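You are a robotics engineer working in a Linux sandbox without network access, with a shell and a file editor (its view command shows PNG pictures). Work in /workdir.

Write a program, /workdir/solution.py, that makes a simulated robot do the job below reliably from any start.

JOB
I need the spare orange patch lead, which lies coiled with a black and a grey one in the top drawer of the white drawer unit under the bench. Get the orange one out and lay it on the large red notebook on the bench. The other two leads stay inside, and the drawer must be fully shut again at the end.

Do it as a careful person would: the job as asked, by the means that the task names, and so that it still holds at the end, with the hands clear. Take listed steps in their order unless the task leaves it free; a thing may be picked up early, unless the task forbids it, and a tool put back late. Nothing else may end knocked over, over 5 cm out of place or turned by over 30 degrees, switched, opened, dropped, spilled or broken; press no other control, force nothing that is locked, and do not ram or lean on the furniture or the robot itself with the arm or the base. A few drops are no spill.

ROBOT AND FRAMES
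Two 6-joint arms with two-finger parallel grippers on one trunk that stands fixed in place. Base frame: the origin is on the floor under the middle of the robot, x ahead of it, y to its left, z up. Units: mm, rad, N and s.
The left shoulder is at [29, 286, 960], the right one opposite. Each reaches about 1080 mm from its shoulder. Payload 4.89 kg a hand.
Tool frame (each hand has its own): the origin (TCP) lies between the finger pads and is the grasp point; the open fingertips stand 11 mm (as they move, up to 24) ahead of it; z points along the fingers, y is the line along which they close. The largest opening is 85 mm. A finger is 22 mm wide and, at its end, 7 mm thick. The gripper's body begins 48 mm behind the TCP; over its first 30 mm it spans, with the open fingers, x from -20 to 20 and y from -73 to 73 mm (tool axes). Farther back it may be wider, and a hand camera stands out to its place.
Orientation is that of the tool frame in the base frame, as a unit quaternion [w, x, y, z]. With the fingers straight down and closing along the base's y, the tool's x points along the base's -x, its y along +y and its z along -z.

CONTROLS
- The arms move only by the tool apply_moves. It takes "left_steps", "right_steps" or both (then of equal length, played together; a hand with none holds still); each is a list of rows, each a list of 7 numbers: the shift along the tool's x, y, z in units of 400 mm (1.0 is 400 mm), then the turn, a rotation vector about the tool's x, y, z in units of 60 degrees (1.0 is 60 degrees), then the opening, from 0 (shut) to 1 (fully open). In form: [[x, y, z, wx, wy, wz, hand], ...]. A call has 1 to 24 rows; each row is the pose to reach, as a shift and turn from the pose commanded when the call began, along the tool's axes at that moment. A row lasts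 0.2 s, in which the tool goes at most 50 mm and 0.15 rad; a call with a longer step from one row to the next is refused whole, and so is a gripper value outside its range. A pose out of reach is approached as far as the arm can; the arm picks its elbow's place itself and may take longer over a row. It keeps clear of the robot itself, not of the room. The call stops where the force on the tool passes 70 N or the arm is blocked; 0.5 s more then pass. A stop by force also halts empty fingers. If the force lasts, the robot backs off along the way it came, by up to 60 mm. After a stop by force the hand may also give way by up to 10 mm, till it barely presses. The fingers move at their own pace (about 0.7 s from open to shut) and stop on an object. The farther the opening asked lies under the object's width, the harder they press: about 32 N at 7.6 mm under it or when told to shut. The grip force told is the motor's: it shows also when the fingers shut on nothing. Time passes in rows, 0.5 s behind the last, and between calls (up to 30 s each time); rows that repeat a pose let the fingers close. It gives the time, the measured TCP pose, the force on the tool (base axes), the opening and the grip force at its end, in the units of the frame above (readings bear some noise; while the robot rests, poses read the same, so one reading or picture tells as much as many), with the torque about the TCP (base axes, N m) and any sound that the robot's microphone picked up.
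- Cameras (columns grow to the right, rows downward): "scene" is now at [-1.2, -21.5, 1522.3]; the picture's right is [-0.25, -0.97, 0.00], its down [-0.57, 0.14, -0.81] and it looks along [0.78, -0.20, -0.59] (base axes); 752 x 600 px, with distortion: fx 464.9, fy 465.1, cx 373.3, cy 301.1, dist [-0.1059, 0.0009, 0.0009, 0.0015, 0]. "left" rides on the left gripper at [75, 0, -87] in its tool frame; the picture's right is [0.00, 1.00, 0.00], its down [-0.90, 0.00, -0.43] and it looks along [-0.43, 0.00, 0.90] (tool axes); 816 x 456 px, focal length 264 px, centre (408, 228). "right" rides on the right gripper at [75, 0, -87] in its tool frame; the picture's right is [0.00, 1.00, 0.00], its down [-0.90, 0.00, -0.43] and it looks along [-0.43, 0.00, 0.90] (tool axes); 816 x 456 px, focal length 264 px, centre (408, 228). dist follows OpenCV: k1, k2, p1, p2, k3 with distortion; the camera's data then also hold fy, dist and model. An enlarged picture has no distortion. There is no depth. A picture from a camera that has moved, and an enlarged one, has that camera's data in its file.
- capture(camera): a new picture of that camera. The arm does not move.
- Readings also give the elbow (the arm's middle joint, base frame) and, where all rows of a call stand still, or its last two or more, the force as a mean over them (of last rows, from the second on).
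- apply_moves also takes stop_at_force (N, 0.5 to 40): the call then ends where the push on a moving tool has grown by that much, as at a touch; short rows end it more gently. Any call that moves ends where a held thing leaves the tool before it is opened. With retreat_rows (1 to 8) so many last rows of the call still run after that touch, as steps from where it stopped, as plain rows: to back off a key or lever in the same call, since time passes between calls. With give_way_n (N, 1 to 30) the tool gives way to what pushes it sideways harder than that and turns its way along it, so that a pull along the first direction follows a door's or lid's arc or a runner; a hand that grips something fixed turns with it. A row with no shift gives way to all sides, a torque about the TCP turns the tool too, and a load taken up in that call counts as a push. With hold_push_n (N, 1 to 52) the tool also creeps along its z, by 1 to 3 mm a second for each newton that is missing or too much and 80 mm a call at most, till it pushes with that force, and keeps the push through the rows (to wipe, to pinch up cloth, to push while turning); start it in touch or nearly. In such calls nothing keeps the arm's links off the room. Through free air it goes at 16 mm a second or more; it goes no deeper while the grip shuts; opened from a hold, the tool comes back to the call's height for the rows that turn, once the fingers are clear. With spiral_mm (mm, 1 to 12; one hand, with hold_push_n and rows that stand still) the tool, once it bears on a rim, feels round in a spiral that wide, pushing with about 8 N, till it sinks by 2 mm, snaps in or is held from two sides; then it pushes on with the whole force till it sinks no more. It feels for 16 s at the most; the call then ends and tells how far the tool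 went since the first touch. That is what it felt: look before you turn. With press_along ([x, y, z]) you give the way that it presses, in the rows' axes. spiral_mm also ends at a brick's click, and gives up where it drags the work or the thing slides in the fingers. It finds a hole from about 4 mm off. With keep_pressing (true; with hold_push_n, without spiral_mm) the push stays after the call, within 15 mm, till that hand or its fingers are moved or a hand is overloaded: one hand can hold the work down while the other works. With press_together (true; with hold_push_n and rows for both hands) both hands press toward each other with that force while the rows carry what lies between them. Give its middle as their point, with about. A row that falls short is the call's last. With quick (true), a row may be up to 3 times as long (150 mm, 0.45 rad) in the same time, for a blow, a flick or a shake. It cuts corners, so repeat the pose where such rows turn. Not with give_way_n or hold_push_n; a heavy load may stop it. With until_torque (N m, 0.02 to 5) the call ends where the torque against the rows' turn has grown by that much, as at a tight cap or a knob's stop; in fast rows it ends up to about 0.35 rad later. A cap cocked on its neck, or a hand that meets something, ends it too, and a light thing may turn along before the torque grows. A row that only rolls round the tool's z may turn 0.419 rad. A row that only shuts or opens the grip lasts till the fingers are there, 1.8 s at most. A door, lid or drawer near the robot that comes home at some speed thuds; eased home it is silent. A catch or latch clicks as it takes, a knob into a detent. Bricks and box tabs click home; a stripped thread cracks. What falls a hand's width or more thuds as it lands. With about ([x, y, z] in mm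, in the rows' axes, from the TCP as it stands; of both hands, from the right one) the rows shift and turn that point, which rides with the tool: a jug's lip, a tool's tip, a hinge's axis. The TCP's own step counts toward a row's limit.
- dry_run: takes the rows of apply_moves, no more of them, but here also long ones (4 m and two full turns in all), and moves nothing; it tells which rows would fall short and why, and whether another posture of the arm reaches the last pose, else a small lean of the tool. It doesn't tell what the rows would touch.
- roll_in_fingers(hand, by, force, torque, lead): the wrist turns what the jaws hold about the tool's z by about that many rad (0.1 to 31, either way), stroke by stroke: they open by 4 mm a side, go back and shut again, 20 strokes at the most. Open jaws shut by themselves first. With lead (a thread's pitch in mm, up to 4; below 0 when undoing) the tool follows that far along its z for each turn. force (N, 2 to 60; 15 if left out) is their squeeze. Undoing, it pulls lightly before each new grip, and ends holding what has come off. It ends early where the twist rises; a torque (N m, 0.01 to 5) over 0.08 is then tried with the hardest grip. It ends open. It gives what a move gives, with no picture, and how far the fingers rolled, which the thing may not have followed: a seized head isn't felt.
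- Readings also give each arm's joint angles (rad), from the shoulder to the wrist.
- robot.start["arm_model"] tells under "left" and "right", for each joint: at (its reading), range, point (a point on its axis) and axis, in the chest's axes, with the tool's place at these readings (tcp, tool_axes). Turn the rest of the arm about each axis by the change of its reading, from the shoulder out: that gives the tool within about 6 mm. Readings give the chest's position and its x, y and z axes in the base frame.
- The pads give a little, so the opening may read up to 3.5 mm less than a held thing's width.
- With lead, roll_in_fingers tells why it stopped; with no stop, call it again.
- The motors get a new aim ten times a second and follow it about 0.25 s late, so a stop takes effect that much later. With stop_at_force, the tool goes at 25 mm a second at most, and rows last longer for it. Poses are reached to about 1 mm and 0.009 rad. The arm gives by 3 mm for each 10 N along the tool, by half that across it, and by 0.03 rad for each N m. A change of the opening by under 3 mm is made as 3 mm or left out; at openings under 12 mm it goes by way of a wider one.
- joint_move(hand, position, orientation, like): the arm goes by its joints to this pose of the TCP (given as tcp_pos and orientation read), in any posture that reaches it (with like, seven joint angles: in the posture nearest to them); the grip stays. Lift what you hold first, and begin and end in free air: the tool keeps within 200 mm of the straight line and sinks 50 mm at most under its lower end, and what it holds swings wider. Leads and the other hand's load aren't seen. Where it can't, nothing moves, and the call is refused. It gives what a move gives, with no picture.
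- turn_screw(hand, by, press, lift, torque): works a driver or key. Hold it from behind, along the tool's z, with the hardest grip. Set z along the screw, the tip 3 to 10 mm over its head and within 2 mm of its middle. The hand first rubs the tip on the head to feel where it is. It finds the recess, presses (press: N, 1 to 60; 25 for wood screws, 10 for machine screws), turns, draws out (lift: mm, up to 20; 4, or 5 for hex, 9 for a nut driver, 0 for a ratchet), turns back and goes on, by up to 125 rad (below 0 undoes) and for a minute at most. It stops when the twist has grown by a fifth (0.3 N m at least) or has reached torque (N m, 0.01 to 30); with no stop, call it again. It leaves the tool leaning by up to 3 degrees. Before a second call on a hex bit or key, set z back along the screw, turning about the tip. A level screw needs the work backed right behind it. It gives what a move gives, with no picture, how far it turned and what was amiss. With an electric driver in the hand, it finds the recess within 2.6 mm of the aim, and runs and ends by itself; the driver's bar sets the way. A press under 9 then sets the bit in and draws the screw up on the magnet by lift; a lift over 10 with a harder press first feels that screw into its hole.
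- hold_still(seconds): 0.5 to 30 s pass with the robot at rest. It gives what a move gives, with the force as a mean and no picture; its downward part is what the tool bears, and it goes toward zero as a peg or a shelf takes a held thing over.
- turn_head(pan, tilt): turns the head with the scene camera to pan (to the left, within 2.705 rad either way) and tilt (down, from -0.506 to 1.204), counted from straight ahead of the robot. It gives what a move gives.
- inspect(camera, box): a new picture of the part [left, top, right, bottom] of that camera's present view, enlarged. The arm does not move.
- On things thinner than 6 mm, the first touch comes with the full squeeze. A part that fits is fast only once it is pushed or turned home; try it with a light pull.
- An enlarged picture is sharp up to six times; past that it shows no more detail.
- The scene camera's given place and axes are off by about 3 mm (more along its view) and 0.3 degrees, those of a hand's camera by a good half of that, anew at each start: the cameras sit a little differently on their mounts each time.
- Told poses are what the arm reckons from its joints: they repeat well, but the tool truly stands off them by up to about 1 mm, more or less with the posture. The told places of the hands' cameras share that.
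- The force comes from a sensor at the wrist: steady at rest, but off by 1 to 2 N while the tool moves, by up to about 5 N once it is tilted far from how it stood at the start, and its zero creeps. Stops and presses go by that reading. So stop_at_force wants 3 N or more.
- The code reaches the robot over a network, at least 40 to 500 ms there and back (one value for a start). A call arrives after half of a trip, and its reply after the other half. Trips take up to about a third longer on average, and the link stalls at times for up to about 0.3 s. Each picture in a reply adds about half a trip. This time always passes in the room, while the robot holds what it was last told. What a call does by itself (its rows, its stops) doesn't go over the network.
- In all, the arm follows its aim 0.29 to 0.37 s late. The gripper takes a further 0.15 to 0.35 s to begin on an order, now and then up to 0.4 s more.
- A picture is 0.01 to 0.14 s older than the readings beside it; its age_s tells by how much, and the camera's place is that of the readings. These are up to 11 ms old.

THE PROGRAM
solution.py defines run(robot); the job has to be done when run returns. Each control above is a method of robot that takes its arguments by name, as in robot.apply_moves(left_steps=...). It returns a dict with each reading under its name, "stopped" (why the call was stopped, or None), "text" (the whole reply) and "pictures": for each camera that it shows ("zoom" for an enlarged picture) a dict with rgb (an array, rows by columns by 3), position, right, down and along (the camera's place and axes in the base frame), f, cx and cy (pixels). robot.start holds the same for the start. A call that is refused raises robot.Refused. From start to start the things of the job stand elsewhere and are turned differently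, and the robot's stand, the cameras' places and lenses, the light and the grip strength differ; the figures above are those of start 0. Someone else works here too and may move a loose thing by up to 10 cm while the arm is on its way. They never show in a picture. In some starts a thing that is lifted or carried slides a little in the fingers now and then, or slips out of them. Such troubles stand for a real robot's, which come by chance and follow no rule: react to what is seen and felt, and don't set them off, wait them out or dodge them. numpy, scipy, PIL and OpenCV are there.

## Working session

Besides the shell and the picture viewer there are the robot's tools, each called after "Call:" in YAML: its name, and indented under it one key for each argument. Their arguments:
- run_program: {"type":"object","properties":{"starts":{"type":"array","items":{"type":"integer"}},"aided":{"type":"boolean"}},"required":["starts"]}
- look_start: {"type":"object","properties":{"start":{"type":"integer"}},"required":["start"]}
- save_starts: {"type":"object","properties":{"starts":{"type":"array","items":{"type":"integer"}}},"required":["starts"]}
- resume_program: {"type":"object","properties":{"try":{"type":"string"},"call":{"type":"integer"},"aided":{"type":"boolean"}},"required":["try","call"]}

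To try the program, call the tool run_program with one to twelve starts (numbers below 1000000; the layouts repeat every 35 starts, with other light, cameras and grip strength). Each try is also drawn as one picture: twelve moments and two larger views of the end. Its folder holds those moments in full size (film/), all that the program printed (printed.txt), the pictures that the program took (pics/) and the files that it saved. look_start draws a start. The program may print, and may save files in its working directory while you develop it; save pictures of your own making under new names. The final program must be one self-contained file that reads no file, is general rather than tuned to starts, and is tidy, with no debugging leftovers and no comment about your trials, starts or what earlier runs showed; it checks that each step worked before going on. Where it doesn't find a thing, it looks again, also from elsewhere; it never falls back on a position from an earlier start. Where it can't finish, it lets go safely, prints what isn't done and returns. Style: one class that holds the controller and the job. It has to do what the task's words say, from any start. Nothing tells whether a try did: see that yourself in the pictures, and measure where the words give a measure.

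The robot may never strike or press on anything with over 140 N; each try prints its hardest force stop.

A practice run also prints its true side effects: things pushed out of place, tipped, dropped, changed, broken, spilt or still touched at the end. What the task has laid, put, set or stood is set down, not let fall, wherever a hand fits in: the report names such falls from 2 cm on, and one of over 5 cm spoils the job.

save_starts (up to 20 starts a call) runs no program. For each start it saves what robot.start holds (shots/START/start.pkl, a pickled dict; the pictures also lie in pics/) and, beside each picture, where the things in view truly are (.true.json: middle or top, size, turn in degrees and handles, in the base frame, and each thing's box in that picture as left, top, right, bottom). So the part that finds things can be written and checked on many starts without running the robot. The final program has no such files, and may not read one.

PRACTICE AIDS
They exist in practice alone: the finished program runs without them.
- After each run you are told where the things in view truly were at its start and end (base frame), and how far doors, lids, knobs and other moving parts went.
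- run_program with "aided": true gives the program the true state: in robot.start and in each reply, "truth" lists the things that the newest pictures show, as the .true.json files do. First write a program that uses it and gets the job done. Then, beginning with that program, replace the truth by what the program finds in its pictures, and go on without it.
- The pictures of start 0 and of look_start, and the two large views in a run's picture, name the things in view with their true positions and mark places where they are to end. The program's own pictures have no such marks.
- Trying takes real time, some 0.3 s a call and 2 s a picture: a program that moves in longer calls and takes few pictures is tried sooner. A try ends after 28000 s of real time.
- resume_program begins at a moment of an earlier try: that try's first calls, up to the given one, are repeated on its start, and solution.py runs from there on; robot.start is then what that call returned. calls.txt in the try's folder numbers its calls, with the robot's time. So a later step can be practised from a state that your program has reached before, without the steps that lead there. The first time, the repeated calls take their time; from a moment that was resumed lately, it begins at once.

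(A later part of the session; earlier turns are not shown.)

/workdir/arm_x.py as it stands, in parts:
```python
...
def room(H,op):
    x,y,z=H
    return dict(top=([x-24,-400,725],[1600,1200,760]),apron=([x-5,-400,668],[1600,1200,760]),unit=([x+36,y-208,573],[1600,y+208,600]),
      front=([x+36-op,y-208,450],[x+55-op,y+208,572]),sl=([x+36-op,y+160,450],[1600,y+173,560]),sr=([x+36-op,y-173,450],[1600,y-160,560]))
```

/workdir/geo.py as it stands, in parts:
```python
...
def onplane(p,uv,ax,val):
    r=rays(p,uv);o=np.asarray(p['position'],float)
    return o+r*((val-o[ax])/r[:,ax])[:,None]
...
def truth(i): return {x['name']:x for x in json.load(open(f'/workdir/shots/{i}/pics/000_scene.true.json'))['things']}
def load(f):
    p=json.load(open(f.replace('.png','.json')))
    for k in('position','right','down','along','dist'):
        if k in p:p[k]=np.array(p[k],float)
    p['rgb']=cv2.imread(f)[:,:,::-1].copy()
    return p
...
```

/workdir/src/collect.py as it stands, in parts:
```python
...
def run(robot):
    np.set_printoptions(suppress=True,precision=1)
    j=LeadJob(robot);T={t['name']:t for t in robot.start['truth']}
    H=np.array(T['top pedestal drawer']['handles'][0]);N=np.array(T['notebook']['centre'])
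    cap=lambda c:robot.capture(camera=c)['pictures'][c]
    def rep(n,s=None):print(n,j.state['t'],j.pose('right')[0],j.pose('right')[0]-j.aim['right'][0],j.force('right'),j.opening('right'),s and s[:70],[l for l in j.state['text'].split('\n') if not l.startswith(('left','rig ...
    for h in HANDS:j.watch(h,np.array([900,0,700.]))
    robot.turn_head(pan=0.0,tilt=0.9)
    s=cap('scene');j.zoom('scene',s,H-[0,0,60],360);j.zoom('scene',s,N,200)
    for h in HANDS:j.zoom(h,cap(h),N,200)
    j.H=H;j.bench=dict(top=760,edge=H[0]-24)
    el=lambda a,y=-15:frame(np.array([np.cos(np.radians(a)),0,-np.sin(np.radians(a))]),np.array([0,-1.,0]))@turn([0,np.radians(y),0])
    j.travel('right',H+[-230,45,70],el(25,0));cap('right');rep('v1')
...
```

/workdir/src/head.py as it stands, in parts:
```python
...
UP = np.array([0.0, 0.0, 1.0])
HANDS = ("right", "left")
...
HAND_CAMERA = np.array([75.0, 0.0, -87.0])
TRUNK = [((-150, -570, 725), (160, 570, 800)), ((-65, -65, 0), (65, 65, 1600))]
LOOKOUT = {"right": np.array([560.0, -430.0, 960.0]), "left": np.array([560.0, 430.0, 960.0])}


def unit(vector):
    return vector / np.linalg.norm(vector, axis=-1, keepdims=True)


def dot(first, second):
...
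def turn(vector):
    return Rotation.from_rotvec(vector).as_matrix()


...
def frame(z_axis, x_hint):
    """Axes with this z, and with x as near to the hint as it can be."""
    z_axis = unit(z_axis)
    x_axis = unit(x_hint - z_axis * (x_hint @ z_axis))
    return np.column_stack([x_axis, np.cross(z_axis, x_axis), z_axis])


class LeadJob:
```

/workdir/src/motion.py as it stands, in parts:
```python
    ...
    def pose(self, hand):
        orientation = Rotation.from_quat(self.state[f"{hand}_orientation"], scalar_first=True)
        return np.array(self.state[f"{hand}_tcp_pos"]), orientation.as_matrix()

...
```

View /workdir/tmp/a.jpg

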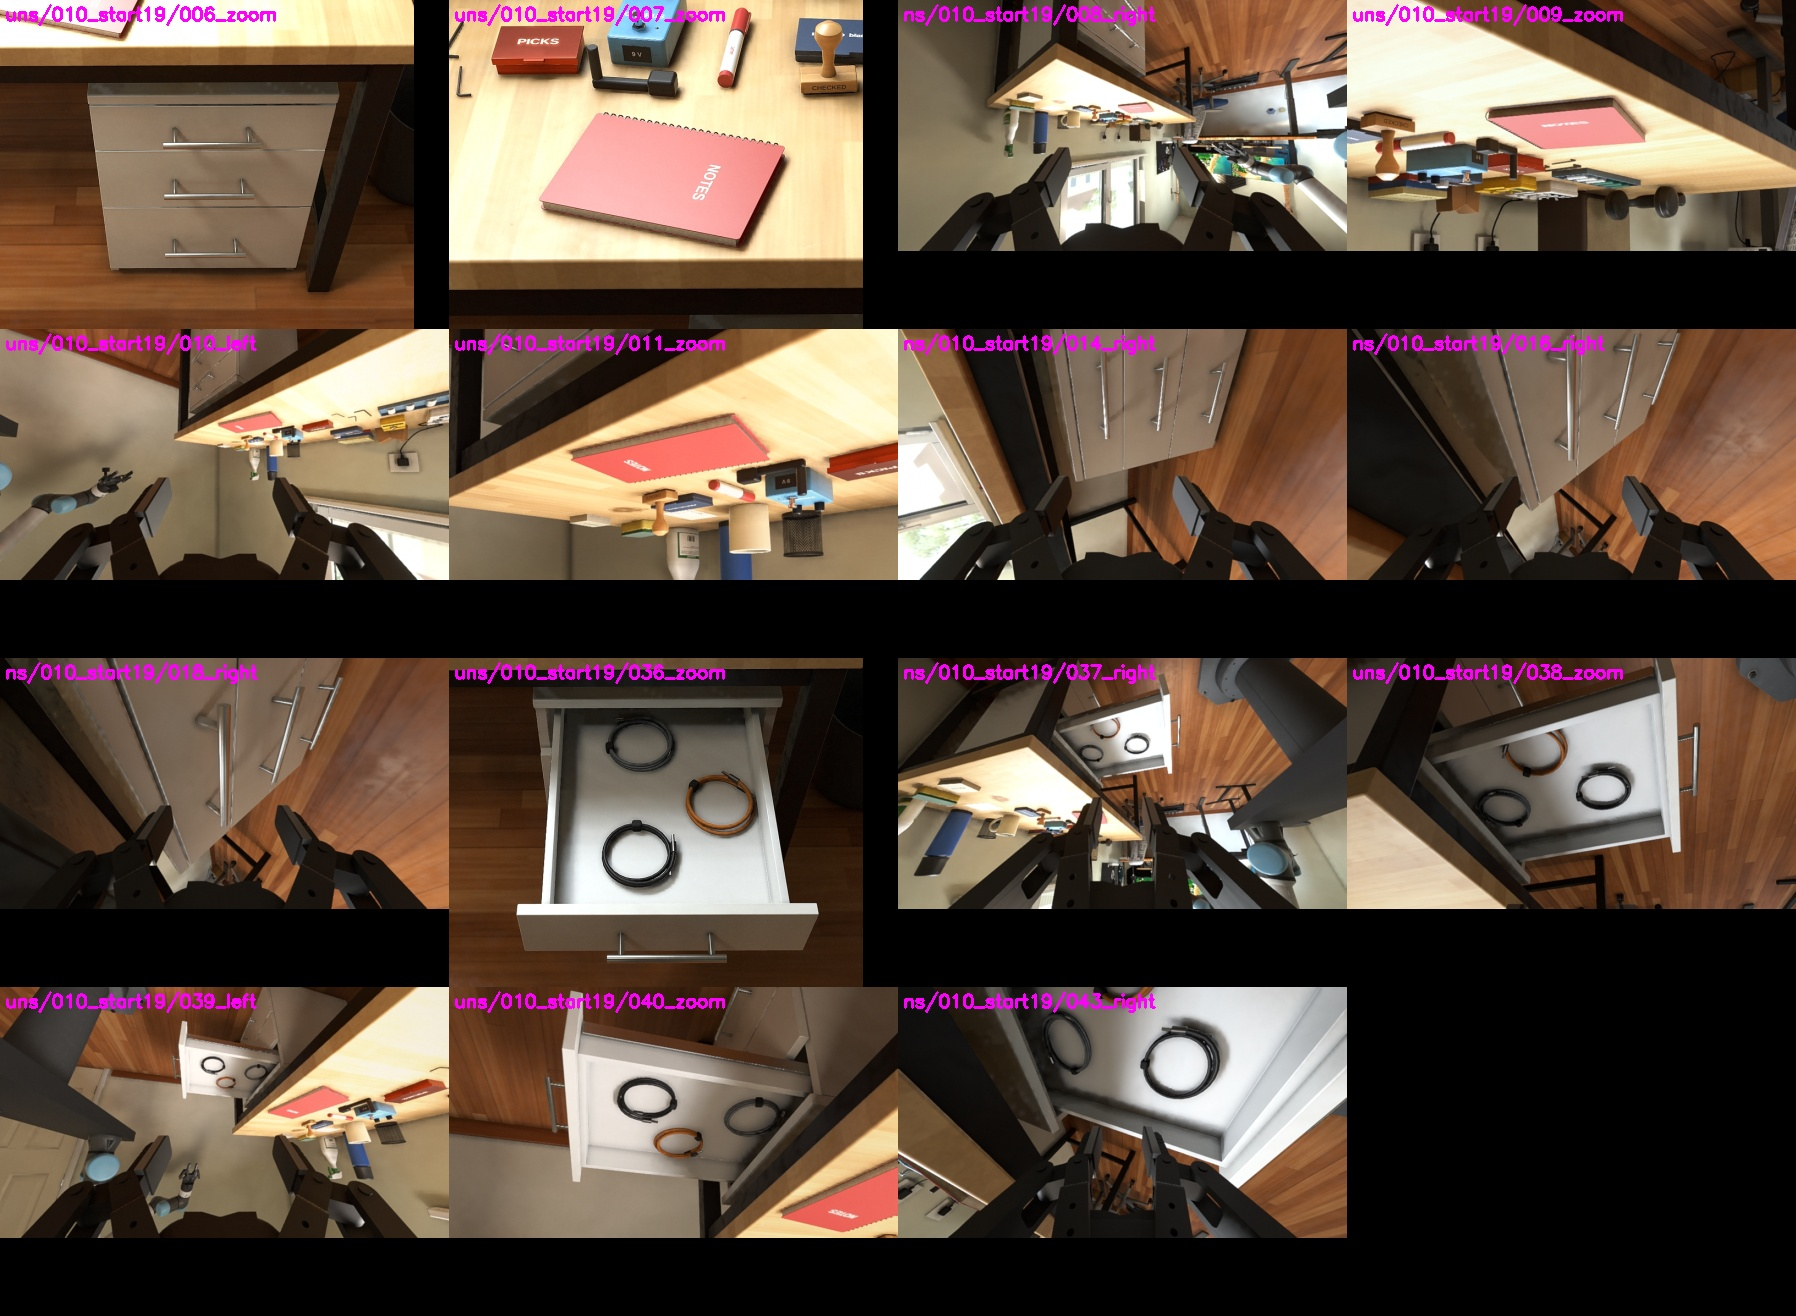

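```bash
cd /workdir; cat > src/vision.py <<'E'
    # ------------------------------------------------------------------ cameras

    @staticmethod
    def lens(picture):
        """A picture's camera axes (as rows), focal lengths, centre and distortion."""
        return (np.array([picture["right"], picture["down"], picture["along"]], float),
                np.array([picture["f"], picture.get("fy", picture["f"])]),
                np.array([picture["cx"], picture["cy"]]),
                np.array(picture.get("dist", np.zeros(5)), float))

    def pixels(self, picture, points):
        axes, focal, centre, (k1, k2, p1, p2, k3) = self.lens(picture)
        seen = (points - picture["position"]) @ axes.T
        x, y = (np.clip(seen[..., i] / np.maximum(seen[..., 2], 1e-3), -9, 9) for i in (0, 1))
        r2 = np.minimum(x * x + y * y, 2.5)
        gain = 1 + r2 * (k1 + r2 * (k2 + r2 * k3)) + 2 * (p1 * y + p2 * x)
        return centre + focal * np.stack([x * gain + p2 * r2, y * gain + p1 * r2], axis=-1)

    def on_plane(self, picture, pixels, point, normal=UP):
        """Where the rays through these pixels meet a plane."""
        axes, focal, centre, distortion = self.lens(picture)
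        flat = cv2.undistortPoints(((pixels - centre) / focal).reshape(-1, 1, 2), np.eye(3), distortion)
        rays = cv2.convertPointsToHomogeneous(flat).reshape(-1, 3) @ axes
        eye = picture["position"]
        return eye + rays * ((point - eye) @ normal / (rays @ normal + 1e-9))[:, None]

    def sample(self, picture, points, image=None):
        """The picture, or an image made from it, read off at a grid of points in the room."""
        image = picture["rgb"] if image is None else image
        return cv2.remap(image, self.pixels(picture, points).astype(np.float32), None, cv2.INTER_LINEAR)

    @staticmethod
    def grid(origin, row_axis, rows, column_axis, columns):
        return origin + rows[:, None, None] * row_axis + columns[None, :, None] * column_axis

    @staticmethod
    def crossing(sightings):
        """The point nearest to the lines of sight, given as (picture, point); near ones count more."""
        matrix, vector = np.zeros((3, 3)), np.zeros(3)
        for picture, point in sightings:
            sight = point - picture["position"]
            weight = (np.eye(3) - np.outer(unit(sight), unit(sight))) / (sight @ sight + 200**2)
            matrix += weight
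            vector += weight @ picture["position"]
        return np.linalg.solve(matrix, vector)

    def capture(self, camera):
        self.last_picture[camera] = self.robot.capture(camera=camera)["pictures"][camera]
        return self.last_picture[camera]

    def close_up(self, camera, target, radius):
        """An enlarged picture of the surroundings of a point."""
        view = dict(self.last_picture[camera])
        if camera in HANDS:
            point, axes = self.pose(camera)
            view["position"] = point + axes @ HAND_CAMERA
            view["right"], view["down"], view["along"] = HAND_CAMERA_AXES @ axes.T
        size = np.array(view["rgb"].shape[1::-1])
        around = self.pixels(view, target + radius * np.vstack([np.eye(3), -np.eye(3)]))
        low, high = np.clip(around.min(axis=0), 0, size), np.clip(around.max(axis=0), 0, size)
        if min(high - low) < 40:
            return self.capture(camera)
        box = [int(value) for value in (*low, *high)]
        return self.robot.inspect(camera=camera, box=box)["pictures"]["zoom"]

    @staticmethod
    def channels(picture, blur=0.8):
        """Red, green and blue, smoothed and lifted so that ratios stay calm in the dark."""
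        return cv2.split(cv2.GaussianBlur(picture["rgb"].astype(np.float32), (0, 0), blur) + 8)

    @staticmethod
    def outlines(mask, least_area):
        mask = cv2.morphologyEx(mask.astype(np.uint8), cv2.MORPH_OPEN, np.ones((3, 3), np.uint8))
        contours, _ = cv2.findContours(mask, cv2.RETR_LIST, cv2.CHAIN_APPROX_SIMPLE)
        return [contour[:, 0] for contour in contours if -cv2.contourArea(contour, True) > least_area]

    @staticmethod
    def cut_off(picture, outline):
        return outline.min() < 2 or np.any(outline > np.array(picture["rgb"].shape[1::-1]) - 3)

    # ------------------------------------------------------------------ finding the furniture

    def spot_unit(self, picture):
        """The pale upright rectangle with bar handles that stands on the floor, or None."""
        red, green, blue = self.channels(picture, picture["f"] / 450)
        tint = np.log(red / blue)
        fronts = []
        for most_tint in np.arange(0.2, 0.95, 0.07):
            for least_light in (35, 50, 70, 100):
                for outline in self.outlines((tint < most_tint) & (green > least_light),
                                             (0.12 * picture["f"])**2):
                    if not self.cut_off(picture, outline):
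                        fronts.append(self.upright_rectangle(picture, outline))
        fronts = [front for front in fronts if front["fill"] > 0.85
                  and 250 < front["width"] < 650 and 400 < front["height"] < 800]
        for front in sorted(fronts, key=lambda front: -front["fill"])[:8]:
            bars = self.spot_bars(picture, front)
            if len(bars) >= 2:
                return front | {"bar": max(bars, key=lambda bar: bar[2])}
        return None

    def upright_rectangle(self, picture, outline):
        """Place and size of an outline, taken as an upright panel that ends just over the floor."""
        feet = outline[[np.argmax(outline @ (-1, 1)), np.argmax(outline @ (1, 1))]]
        left, right = self.on_plane(picture, feet, PLINTH * UP)
        axes = frame(UP, np.cross(left - right, UP) + 1e-6)
        flat = ((self.on_plane(picture, outline, left, axes[:, 0]) @ axes)[:, 1:]).astype(np.float32)
        width, height = np.ptp(flat, axis=0)
        return {"foot": (left + right) / 2, "axes": axes, "width": width, "height": height,
                "fill": cv2.contourArea(flat) / (width * height + 1)}

    def spot_bars(self, picture, front):
        """The middles of the bar handles down the middle of a front."""
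        bars = []
        for height in np.arange(60, front["height"] - 40, 40):
            guess = front["foot"] - BAR_STANDOFF * front["axes"][:, 0] + height * UP
            bar = self.spot_bar(picture, guess, front["axes"], 25)
            if bar is not None and all(abs(bar[2] - other[2]) > 70 for other in bars):
                bars.append(self.spot_bar(picture, bar, front["axes"], 35))
                bars = [bar for bar in bars if bar is not None]
        return bars

    def spot_bar(self, picture, guess, axes, reach):
        """The middle of a level bar near the guess, found by its two ends, or None.

        The point lies on the line of sight, in the upright plane through the guess.
        """
        eye, along = picture["position"], axes[:, 1]
        rows, columns = np.arange(-reach - 12, reach + 13.0), np.arange(-135, 136.0)
        points = self.grid(guess, unit(np.cross(guess - eye, along)), rows, along, columns)
        image = ndimage.median_filter(np.log(self.sample(picture, points) + 10.0), (1, 5, 1))
        steps = np.linalg.norm(ndimage.correlate1d(image, [-1] * 4 + [0] * 5 + [1] * 4, axis=1), axis=2)
        steps = np.sqrt(steps / 4)
        band = np.r_[[-1 / 12] * 6, 0, [1 / 11] * 11, 0, [-1 / 12] * 6]
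        ends = ndimage.uniform_filter1d(ndimage.correlate1d(steps, band, axis=0), 5, axis=1)
        streaks = np.abs(ndimage.gaussian_filter(image.mean(axis=2), (0.8, 3), order=(1, 0)))
        streaks = np.cumsum(ndimage.uniform_filter1d(streaks, 13, axis=0), axis=1)
        best, found = 0.12, None
        for half in range(int(0.4 * BAR_LENGTH), int(0.6 * BAR_LENGTH)):
            middles = np.arange(half + 20, len(columns) - half - 20)
            first, last = middles - half, middles + half
            inside = (streaks[:, last] - streaks[:, first]) / (2 * half)
            outside = (streaks[:, last + 20] - streaks[:, last + 6]
                       + streaks[:, first - 6] - streaks[:, first - 20]) / 28
            score = np.cbrt(np.maximum(ends[:, first], 0) * np.maximum(ends[:, last], 0)
                            * np.maximum(inside - outside, 0))[12:-12]
            row, column = np.unravel_index(score.argmax(), score.shape)
            if score[row, column] > best:
                best, found = score[row, column], points[row + 12, middles[column]]
                self.dbg=(round(float(best),2),2*half)
        return None if found is None else self.along_sight(picture, found, guess, axes[:, 0])

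    @staticmethod
    def along_sight(picture, seen, point, normal):
        """A seen point, slid along its line of sight into a plane."""
        eye = picture["position"]
        return eye + (seen - eye) * ((point - eye) @ normal) / ((seen - eye) @ normal)

    def level_axes(self, picture, front):
        """The furniture's axes (in, left, up): those in which its long edges are level."""
        def sharpness(axes):
            points = self.grid(front["foot"], UP, np.arange(0, front["height"] + 200, 1.0),
                               axes[:, 1], np.linspace(-0.45, 0.45, 120) * front["width"])
            return np.sum(np.diff(self.sample(picture, points).mean(axis=(1, 2)))**2)

        return max(turn(np.outer(np.arange(-0.12, 0.12, 0.002), UP)) @ front["axes"], key=sharpness)

    def spot_bench_lip(self, picture, bar):
        """The lower front edge of the bench top over the handle: from its dark frame to light wood."""
        heights = np.arange(110.0, 330.0)
        points = self.grid(bar, UP, heights, self.axes[:, 1], np.arange(-60.0, 20.0))
        light = np.log(np.median(self.sample(picture, points)[..., 0], axis=1) + 20.0)
        rise = ndimage.gaussian_filter1d(light, 1.5, order=1)
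        return bar + heights[rise.argmax()] * UP

E
sed -i 's/^TRUNK = /HAND_CAMERA_AXES = np.array([[0.0, 1.0, 0.0], [-0.903, 0.0, -0.43], [-0.43, 0.0, 0.903]])\nTRUNK = /' src/head.py
python3 - <<'E'
s=open('/workdir/src/head.py').read()
s=s.replace('''960.0])}
''','''960.0])}

# The build of the things.
PLINTH = 35.0
BAR_LENGTH = 170.0
BAR_STANDOFF = 36.0
''')
open('/workdir/src/head.py','w').write(s)
E
cat > tv.py <<'E'
import sys,glob,re,time
exec(''.join(open(f'/workdir/src/{n}.py').read() for n in('head','motion','vision')))
import geo
np.set_printoptions(suppress=True,precision=1,linewidth=200)
j=LeadJob();j.axes=np.eye(3)
for d in sorted(glob.glob('runs/010_*')):
    i=int(d.split('start')[1]);T=geo.truth(i);H=np.array(T['top pedestal drawer']['handles'][0])
    P=[geo.load(f) for f in sorted(glob.glob(d+'/pics/*.png'))[3:13]]
    t=time.time();out=[]
    for p in P[:2]:
        f=j.spot_unit(p)
        out+=[None] if f is None else [f['bar']-H,int(f['width']),int(f['height']),round(float(f['fill']),2),round(np.degrees(f['axes'][1,0]),1),j.dbg]
    ax=j.level_axes(P[1],f)
    print(i,*out,'yaw %.2f'%np.degrees(ax[1,0]),'t %.1f'%(time.time()-t))
    S=[(P[1],f['bar'])];g=f['bar'];out=[]
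    for p in(P[7],P[9]):
        b=j.spot_bar(p,g,ax,45)
        if b is None:out.append(None);continue
        S.append((p,b));g=j.crossing(S);out+=[g-H,j.dbg]
    S=[(p,j.spot_bar(p,g,ax,15)) for p in(P[7],P[9])]
    print('    ',*out,j.crossing(S)-H if all(s[1] is not None for s in S) else None,'lip',j.crossing([(p,j.spot_bench_lip(p,g)) for p in(P[1],P[7])])-H)
E
python3 tv.py
```

```text
1 [  9.6  10.7 -12. ] 419 567 0.96 -0.1 (0.25, 166) [ 4.1  9.3 -5.9] 420 572 0.97 -0.0 (0.27, 168) yaw -0.15 t 1.8
     [-1.9 -2.4  5.3] (0.24, 176) [ 0.7 -1.9  5.1] (0.26, 168) [-0.8 -2.8  6.2] lip [ 47.4   1.5 143.9]
11 [ 2.5  8.9 -5.1] 418 576 0.96 -0.8 (0.21, 162) [-5.8  6.7 -0.5] 422 612 0.97 -0.5 (0.23, 164) yaw 0.00 t 1.4
     [-6.4  1.9  1.8] (0.23, 166) [-12.4   3.1   8.2] (0.3, 194) [-12.2   3.2   8.4] lip [ 48.5   9.1 142.1]
17 [ 17.4   7.6 -15.2] 421 555 0.98 0.0 (0.15, 166) [ 6.2  5.  -5. ] 420 574 0.97 0.3 (0.24, 172) yaw 0.06 t 1.4
     [ 5.5  0.2 -1.7] (0.24, 174) [-2.2 -0.1  1.8] (0.24, 178) [-13.2  -0.7   9.9] lip [ 52.8   4.2 142.1]
19 [  8.3 -11.1 -10.1] 424 570 0.96 0.0 (0.15, 180) [ 4.2  1.1 97.1] 426 597 0.98 0.1 (0.13, 178) yaw 0.19 t 1.4
     [-31.2 -16.6 137.9] (0.13, 172) [ 17.6 -17.2 114.6] (0.23, 136) None lip [ -7.8 -17.9 247.7]
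2 [-5.   5.5  3.1] 426 598 0.98 0.0 (0.2, 168) [-0.6  2.3 -4.4] 422 601 0.97 -0.1 (0.25, 170) yaw 0.10 t 1.4
     [-6.  -2.   3.7] (0.21, 172) [-12.2  -0.7  10.3] (0.28, 192) [-12.   -0.6  10.4] lip [ 45.8   4.3 143. ]
3 [11.1 21.8 -4. ] 426 596 0.97 -0.1 (0.17, 166) [ 7.9  2.2 -7. ] 422 598 0.98 -0.2 (0.27, 166) yaw -0.12 t 1.5
     [2.7 0.7 0. ] (0.28, 176) [-2.7  0.5  2.5] (0.24, 176) [-12.4   0.7   9.5] lip [ 49.1   4.7 142.6]
4 [ 13.2  -4.5 -13.5] 426 594 0.97 -0.6 (0.18, 168) [ -0.6 -11.4   0.1] 427 610 0.98 0.1 (0.2, 180) yaw 0.07 t 1.2
     [-9.3 -1.2  6.4] (0.27, 170) [-12.6   0.1  11.6] (0.27, 186) [-12.7   0.8  11. ] lip [ 50.4   5.9 144. ]
5 [ 2.7  9.  10.5] 419 562 0.97 -0.7 (0.13, 136) [-1.6 -0.8 -5.9] 422 602 0.98 -0.4 (0.22, 176) yaw -0.04 t 1.2
     [-10.7  -1.8   5.6] (0.26, 170) [-12.3  -0.1  10.5] (0.27, 184) [-12.1  -0.1  10.6] lip [ 41.2   4.1 141.9]
6 [ 8.5 17.7 -1.5] 422 568 0.97 -0.0 (0.22, 136) [ 11.7  -2.7 -13.5] 419 565 0.98 -0.0 (0.21, 168) yaw -0.13 t 1.2
     [-22.4  16.8  15. ] (0.16, 136) [-1.6 17.7  3. ] (0.26, 164) [-5.9 10.5  5.4] lip [ 51.2  25.1 142. ]
7 [ 7.2 13.9  2.9] 424 599 0.96 -0.6 (0.2, 142) [ 3.  -1.4 -3. ] 425 604 0.97 -0.5 (0.24, 166) yaw -0.05 t 1.1
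     [-1.1 -0.9  1.6] (0.23, 172) [-11.    0.1   9.3] (0.3, 200) [-12.4  -0.    9.7] lip [ 47.5   4.6 143.3]
8 [12.6 27.1  0.7] 427 600 0.96 -0.0 (0.2, 138) [ 9.3  7.2 -5. ] 420 573 0.96 1.0 (0.23, 172) yaw -0.03 t 1.1
     [ 8.  -0.4 -0.5] (0.19, 178) [12.7  0.7 -0.4] (0.2, 138) [10.6 -0.8  0.7] lip [ 57.    4.3 144.1]
9 [13.1 11.9  2.1] 428 591 0.98 0.0 (0.15, 154) [10.5 -6.6 -7. ] 426 601 0.97 -0.1 (0.22, 182) yaw 0.10 t 1.1
     [ 3.9  1.  -2.4] (0.25, 178) [-3.9  0.6  1.1] (0.24, 180) [-14.2   0.8   8.7] lip [ 52.6   5.5 142.6]
```

```bash
cd /workdir && ls && ls src runs && cat src/head.py src/motion.py
```

```text
arm_x.py
base_x.py
fake.py
geo.py
kin.py
mont.py
pics
runs
shots
solution.py
src
start0
tmp
tv.py
runs:
002_start0
003_start0
004_start0
005_start0
006_start0
007_start0
008_start0
009_start17
009_start3
010_start1
010_start11
010_start17
010_start19
010_start2
010_start3
010_start4
010_start5
010_start6
010_start7
010_start8
010_start9

src:
collect.py
head.py
motion.py
vision.py
"""Takes the orange patch lead out of the top drawer and lays it on the red notebook.

Lengths are in mm. A pose is a point and a matrix whose columns are the tool's axes.
"""
import cv2
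import numpy as np
from scipy import ndimage
from scipy.optimize import least_squares
from scipy.spatial.transform import Rotation

UP = np.array([0.0, 0.0, 1.0])
HANDS = ("right", "left")

# The robot.
FULL_GAP = 85.0
FINGERTIP = 23.5
FINGER_WIDTH = 22.0
HAND_CAMERA = np.array([75.0, 0.0, -87.0])
HAND_CAMERA_AXES = np.array([[0.0, 1.0, 0.0], [-0.903, 0.0, -0.43], [-0.43, 0.0, 0.903]])
TRUNK = [((-150, -570, 725), (160, 570, 800)), ((-65, -65, 0), (65, 65, 1600))]
LOOKOUT = {"right": np.array([560.0, -430.0, 960.0]), "left": np.array([560.0, 430.0, 960.0])}

# The build of the things.
PLINTH = 35.0
BAR_LENGTH = 170.0
BAR_STANDOFF = 36.0


def unit(vector):
    return vector / np.linalg.norm(vector, axis=-1, keepdims=True)


def dot(first, second):
    return np.sum(first * second, axis=-1)


def turn(vector):
    return Rotation.from_rotvec(vector).as_matrix()


def turn_vector(matrix):
    return Rotation.from_matrix(matrix).as_rotvec()


def frame(z_axis, x_hint):
    """Axes with this z, and with x as near to the hint as it can be."""
    z_axis = unit(z_axis)
    x_axis = unit(x_hint - z_axis * (x_hint @ z_axis))
    return np.column_stack([x_axis, np.cross(z_axis, x_axis), z_axis])


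class LeadJob:
    # ------------------------------------------------------------------ arm model

    def measure_arm(self, hand):
        model = self.state["arm_model"][hand]
        joints, axes = np.array(model["point"]), np.array(model["axis"])
        return {
            "side": 1 if hand == "right" else -1,
            "shoulder": joints[0] + self.state["chest position"],
            "upper": np.linalg.norm(np.cross(joints[3] - joints[1], axes[1])),
            "fore": np.linalg.norm(np.cross(joints[4] - joints[3], axes[1])),
            "offset": (joints[5] - joints[0]) @ axes[1],
            "crank": (joints[5] - joints[4]) @ axes[1],
            "neck": np.linalg.norm(np.cross(joints[6] - joints[5], axes[6])),
            "tool": abs((model["tcp"] - joints[5]) @ axes[6]),
            "range": np.delete(model["range"], 2, axis=0),
        }

    def posture(self, hand, points, frames):
        """Joint angles and the corners of the arm, from the elbow to the wrist, for each pose."""
        arm = self.arms[hand]
        side, upper, fore = arm["side"], arm["upper"], arm["fore"]
        tool_x, tool_z = frames[:, :, 0], frames[:, :, 2]
        wrist = points - arm["tool"] * tool_z
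        x, y, _ = (wrist - arm["shoulder"]).T
        heading = np.arctan2(y, x) - np.arcsin(np.clip(arm["offset"] / np.hypot(x, y), -1, 1))
        outward = np.column_stack([np.cos(heading), np.sin(heading), 0 * heading])
        across = np.cross(UP, outward)
        neck = unit(np.cross(tool_z, across))
        crank = wrist - arm["neck"] * neck
        cuff = crank - arm["crank"] * across
        out, up = dot(cuff - arm["shoulder"], outward), (cuff - arm["shoulder"])[:, 2]
        bend = np.arccos(np.clip((out**2 + up**2 - upper**2 - fore**2) / (2 * upper * fore), -1, 1))
        dip = np.arctan2(out, up) - np.arctan2(fore * np.sin(bend), upper + fore * np.cos(bend))
        angles = np.column_stack([
            side * heading, dip, bend,
            dip + bend + np.arctan2(neck[:, 2], dot(neck, outward)),
            np.arccos(side * dot(across, tool_z)),
            side * np.arctan2(-dot(np.cross(neck, tool_x), tool_z), -dot(neck, tool_x))])
        elbow = arm["shoulder"] + upper * (np.sin(dip)[:, None] * outward + np.outer(np.cos(dip), UP))
        return angles, (elbow, cuff, crank, wrist)

    def clearance(self, hand, points, frames):
        """Room left between arm and furniture at each pose; minus infinity if it is out of reach."""
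        points, frames = np.reshape(points, (-1, 3)), np.reshape(frames, (-1, 3, 3))
        angles, (elbow, cuff, crank, wrist) = self.posture(hand, points, frames)
        tool_z = frames[:, :, 2]
        links = [(elbow, cuff, 9), (cuff + 20 * unit(cuff - crank), crank, 5),
                 (crank + 25 * unit(crank - wrist), wrist, 5),
                 (wrist - 20 * tool_z, points - 90 * tool_z, 7)]
        centres = [centre for start, end, count in links for centre in np.linspace(start, end, count)]
        radii = [48.0] * len(centres)
        hand_parts = [((80, 0, -98), 30), ((0, 40, -60), 18), ((0, -40, -60), 18),
                      ((0, 32, -28), 8), ((0, -32, -28), 8), ((0, 22, 0), 0), ((0, -22, 0), 0)]
        for place, radius in hand_parts + [(place, 0) for place in self.load[hand]]:
            centres.append(points + frames @ np.asarray(place, float))
            radii.append(radius)
        centres, radii = np.stack(centres, axis=1), np.array(radii)
        room = np.full(len(points), np.inf)
        for places, boxes, margin in ((centres, TRUNK, 0), (centres @ self.axes, self.furniture(), 12)):
            for low, high in boxes:
                distance = np.linalg.norm(places - np.clip(places, low, high), axis=2)
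                room = np.minimum(room, (distance - radii).min(axis=1) - margin)
        low, high = self.arms[hand]["range"].T
        reached = np.all((angles > low + 0.03) & (angles < high - 0.03), axis=1) & (angles[:, 2] > 0.25)
        return np.where(reached, room, -np.inf)

    # ------------------------------------------------------------------ motion

    def line(self, hand, start, end, step):
        """Poses, one a row, along a straight line, rolled the way round that the wrist allows."""
        swing = turn_vector(start[1].T @ end[1])

        def sample(count):
            parts = np.linspace(0, 1, count + 1)[:, None]
            points, frames = start[0] + parts * (end[0] - start[0]), start[1] @ turn(parts * swing)
            roll = self.posture(hand, points, frames)[0][:, 5]
            if np.abs(np.unwrap(roll)).max() > np.pi:
                extra = np.linspace(roll[0], roll[-1], count + 1) - roll
                frames = frames @ turn(np.outer(self.arms[hand]["side"] * extra, UP))
            return points, frames

        _, frames = sample(30)
        turning = 30 * np.linalg.norm(turn_vector(frames[:-1].mT @ frames[1:]), axis=1).max()
        count = max(np.linalg.norm(end[0] - start[0]) / step, turning / 0.14, 1)
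        return list(zip(*sample(int(np.ceil(count)))))[1:]

    def route(self, hand, start, end, step):
        """Poses on a clear way between two poses, round the bench's edge if need be, or None."""
        ways = [[]]
        if self.bench is not None:
            ways += [[self.backed(end, back)] for back in (110, 170)]
            ways += [[self.backed(start, back), self.backed(start, back, self.bench["top"] + rise),
                      self.backed(end, back, self.bench["top"] + rise), self.backed(end, back)]
                     for rise in (65, 120, 200) for back in (130, 180, 240)]
        at_ends = self.clearance(hand, *zip(start, end))
        least = min(0.0, at_ends[0] - 2) if np.isfinite(at_ends[0]) else 0.0
        wanted = max(least, min(8.0, at_ends.min() - 2))
        best = None
        for way in ways:
            stops = [start, *way, end]
            poses = [pose for leg in zip(stops, stops[1:]) for pose in self.line(hand, *leg, step)]
            room = self.clearance(hand, *zip(*poses)).min()
            if room >= wanted:
                return poses
            if room >= least:
                best, least = poses, room
        return best

    def backed(self, pose, back, height=0.0):
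        """The pose drawn out from under the bench's edge and raised to at least this height."""
        ahead, left, up = pose[0] @ self.axes
        if up < self.bench["top"]:
            retreat = max(0.0, ahead - (self.bench["edge"] - back))
            ahead, up = ahead - retreat, up + 0.3 * retreat
        return self.axes @ (ahead, left, max(up, height)), pose[1]

    def pose(self, hand):
        orientation = Rotation.from_quat(self.state[f"{hand}_orientation"], scalar_first=True)
        return np.array(self.state[f"{hand}_tcp_pos"]), orientation.as_matrix()

    def force(self, hand):
        return np.array(self.state[f"{hand}_ft_force"])

    def opening(self, hand):
        return self.state[f"{hand}_opening"]

    def play(self, hand, poses, **options):
        """Takes the hand through the poses; returns why it was stopped, or None."""
        for first in range(0, len(poses), 24):
            batch = poses[first:first + 24]
            origin, axes = self.aim[hand]
            rows = [np.r_[(point - origin) @ axes / 400, turn_vector(axes.T @ to) / (np.pi / 3),
                          self.gap[hand] / FULL_GAP].tolist() for point, to in batch]
            self.state = self.robot.apply_moves(**{f"{hand}_steps": rows}, **options)
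            reached, stopped = self.pose(hand), self.state["stopped"]
            point, to = batch[-1]
            if stopped and "as much as was asked" in stopped:
                way = unit(point - origin)
                self.aim[hand] = (origin + way * ((reached[0] - origin) @ way), to)
            else:
                self.aim[hand] = reached if stopped else (point, to)
            if stopped:
                return stopped
        return None

    def shift(self, hand, offset, step=20.0, **options):
        point, axes = self.aim[hand]
        return self.play(hand, self.line(hand, (point, axes), (point + offset, axes), step), **options)

    def travel(self, hand, point, axes, step=45.0):
        start = self.aim[hand]
        if np.linalg.norm(point - start[0]) < 0.2 and np.allclose(axes, start[1], atol=0.002):
            return
        poses = self.route(hand, start, (point, axes), step)
        if poses is None:
            raise RuntimeError(f"the {hand} arm has no clear way")
        stopped = self.play(hand, poses + poses[-1:])
        if stopped:
            raise RuntimeError(stopped)

    def set_gap(self, hand, gap):
        self.gap[hand] = gap
        self.play(hand, [self.aim[hand]] * 2)

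    def watch(self, hand, target):
        """Parks the hand beside the work, with the target in view beside the fingers."""
        sight = unit(target - LOOKOUT[hand])
        self.gap[hand] = FULL_GAP if self.aim[hand][0][2] > LOOKOUT[hand][2] - 50 else self.gap[hand]
        self.travel(hand, LOOKOUT[hand], frame(sight - 0.12 * UP, -UP))
```

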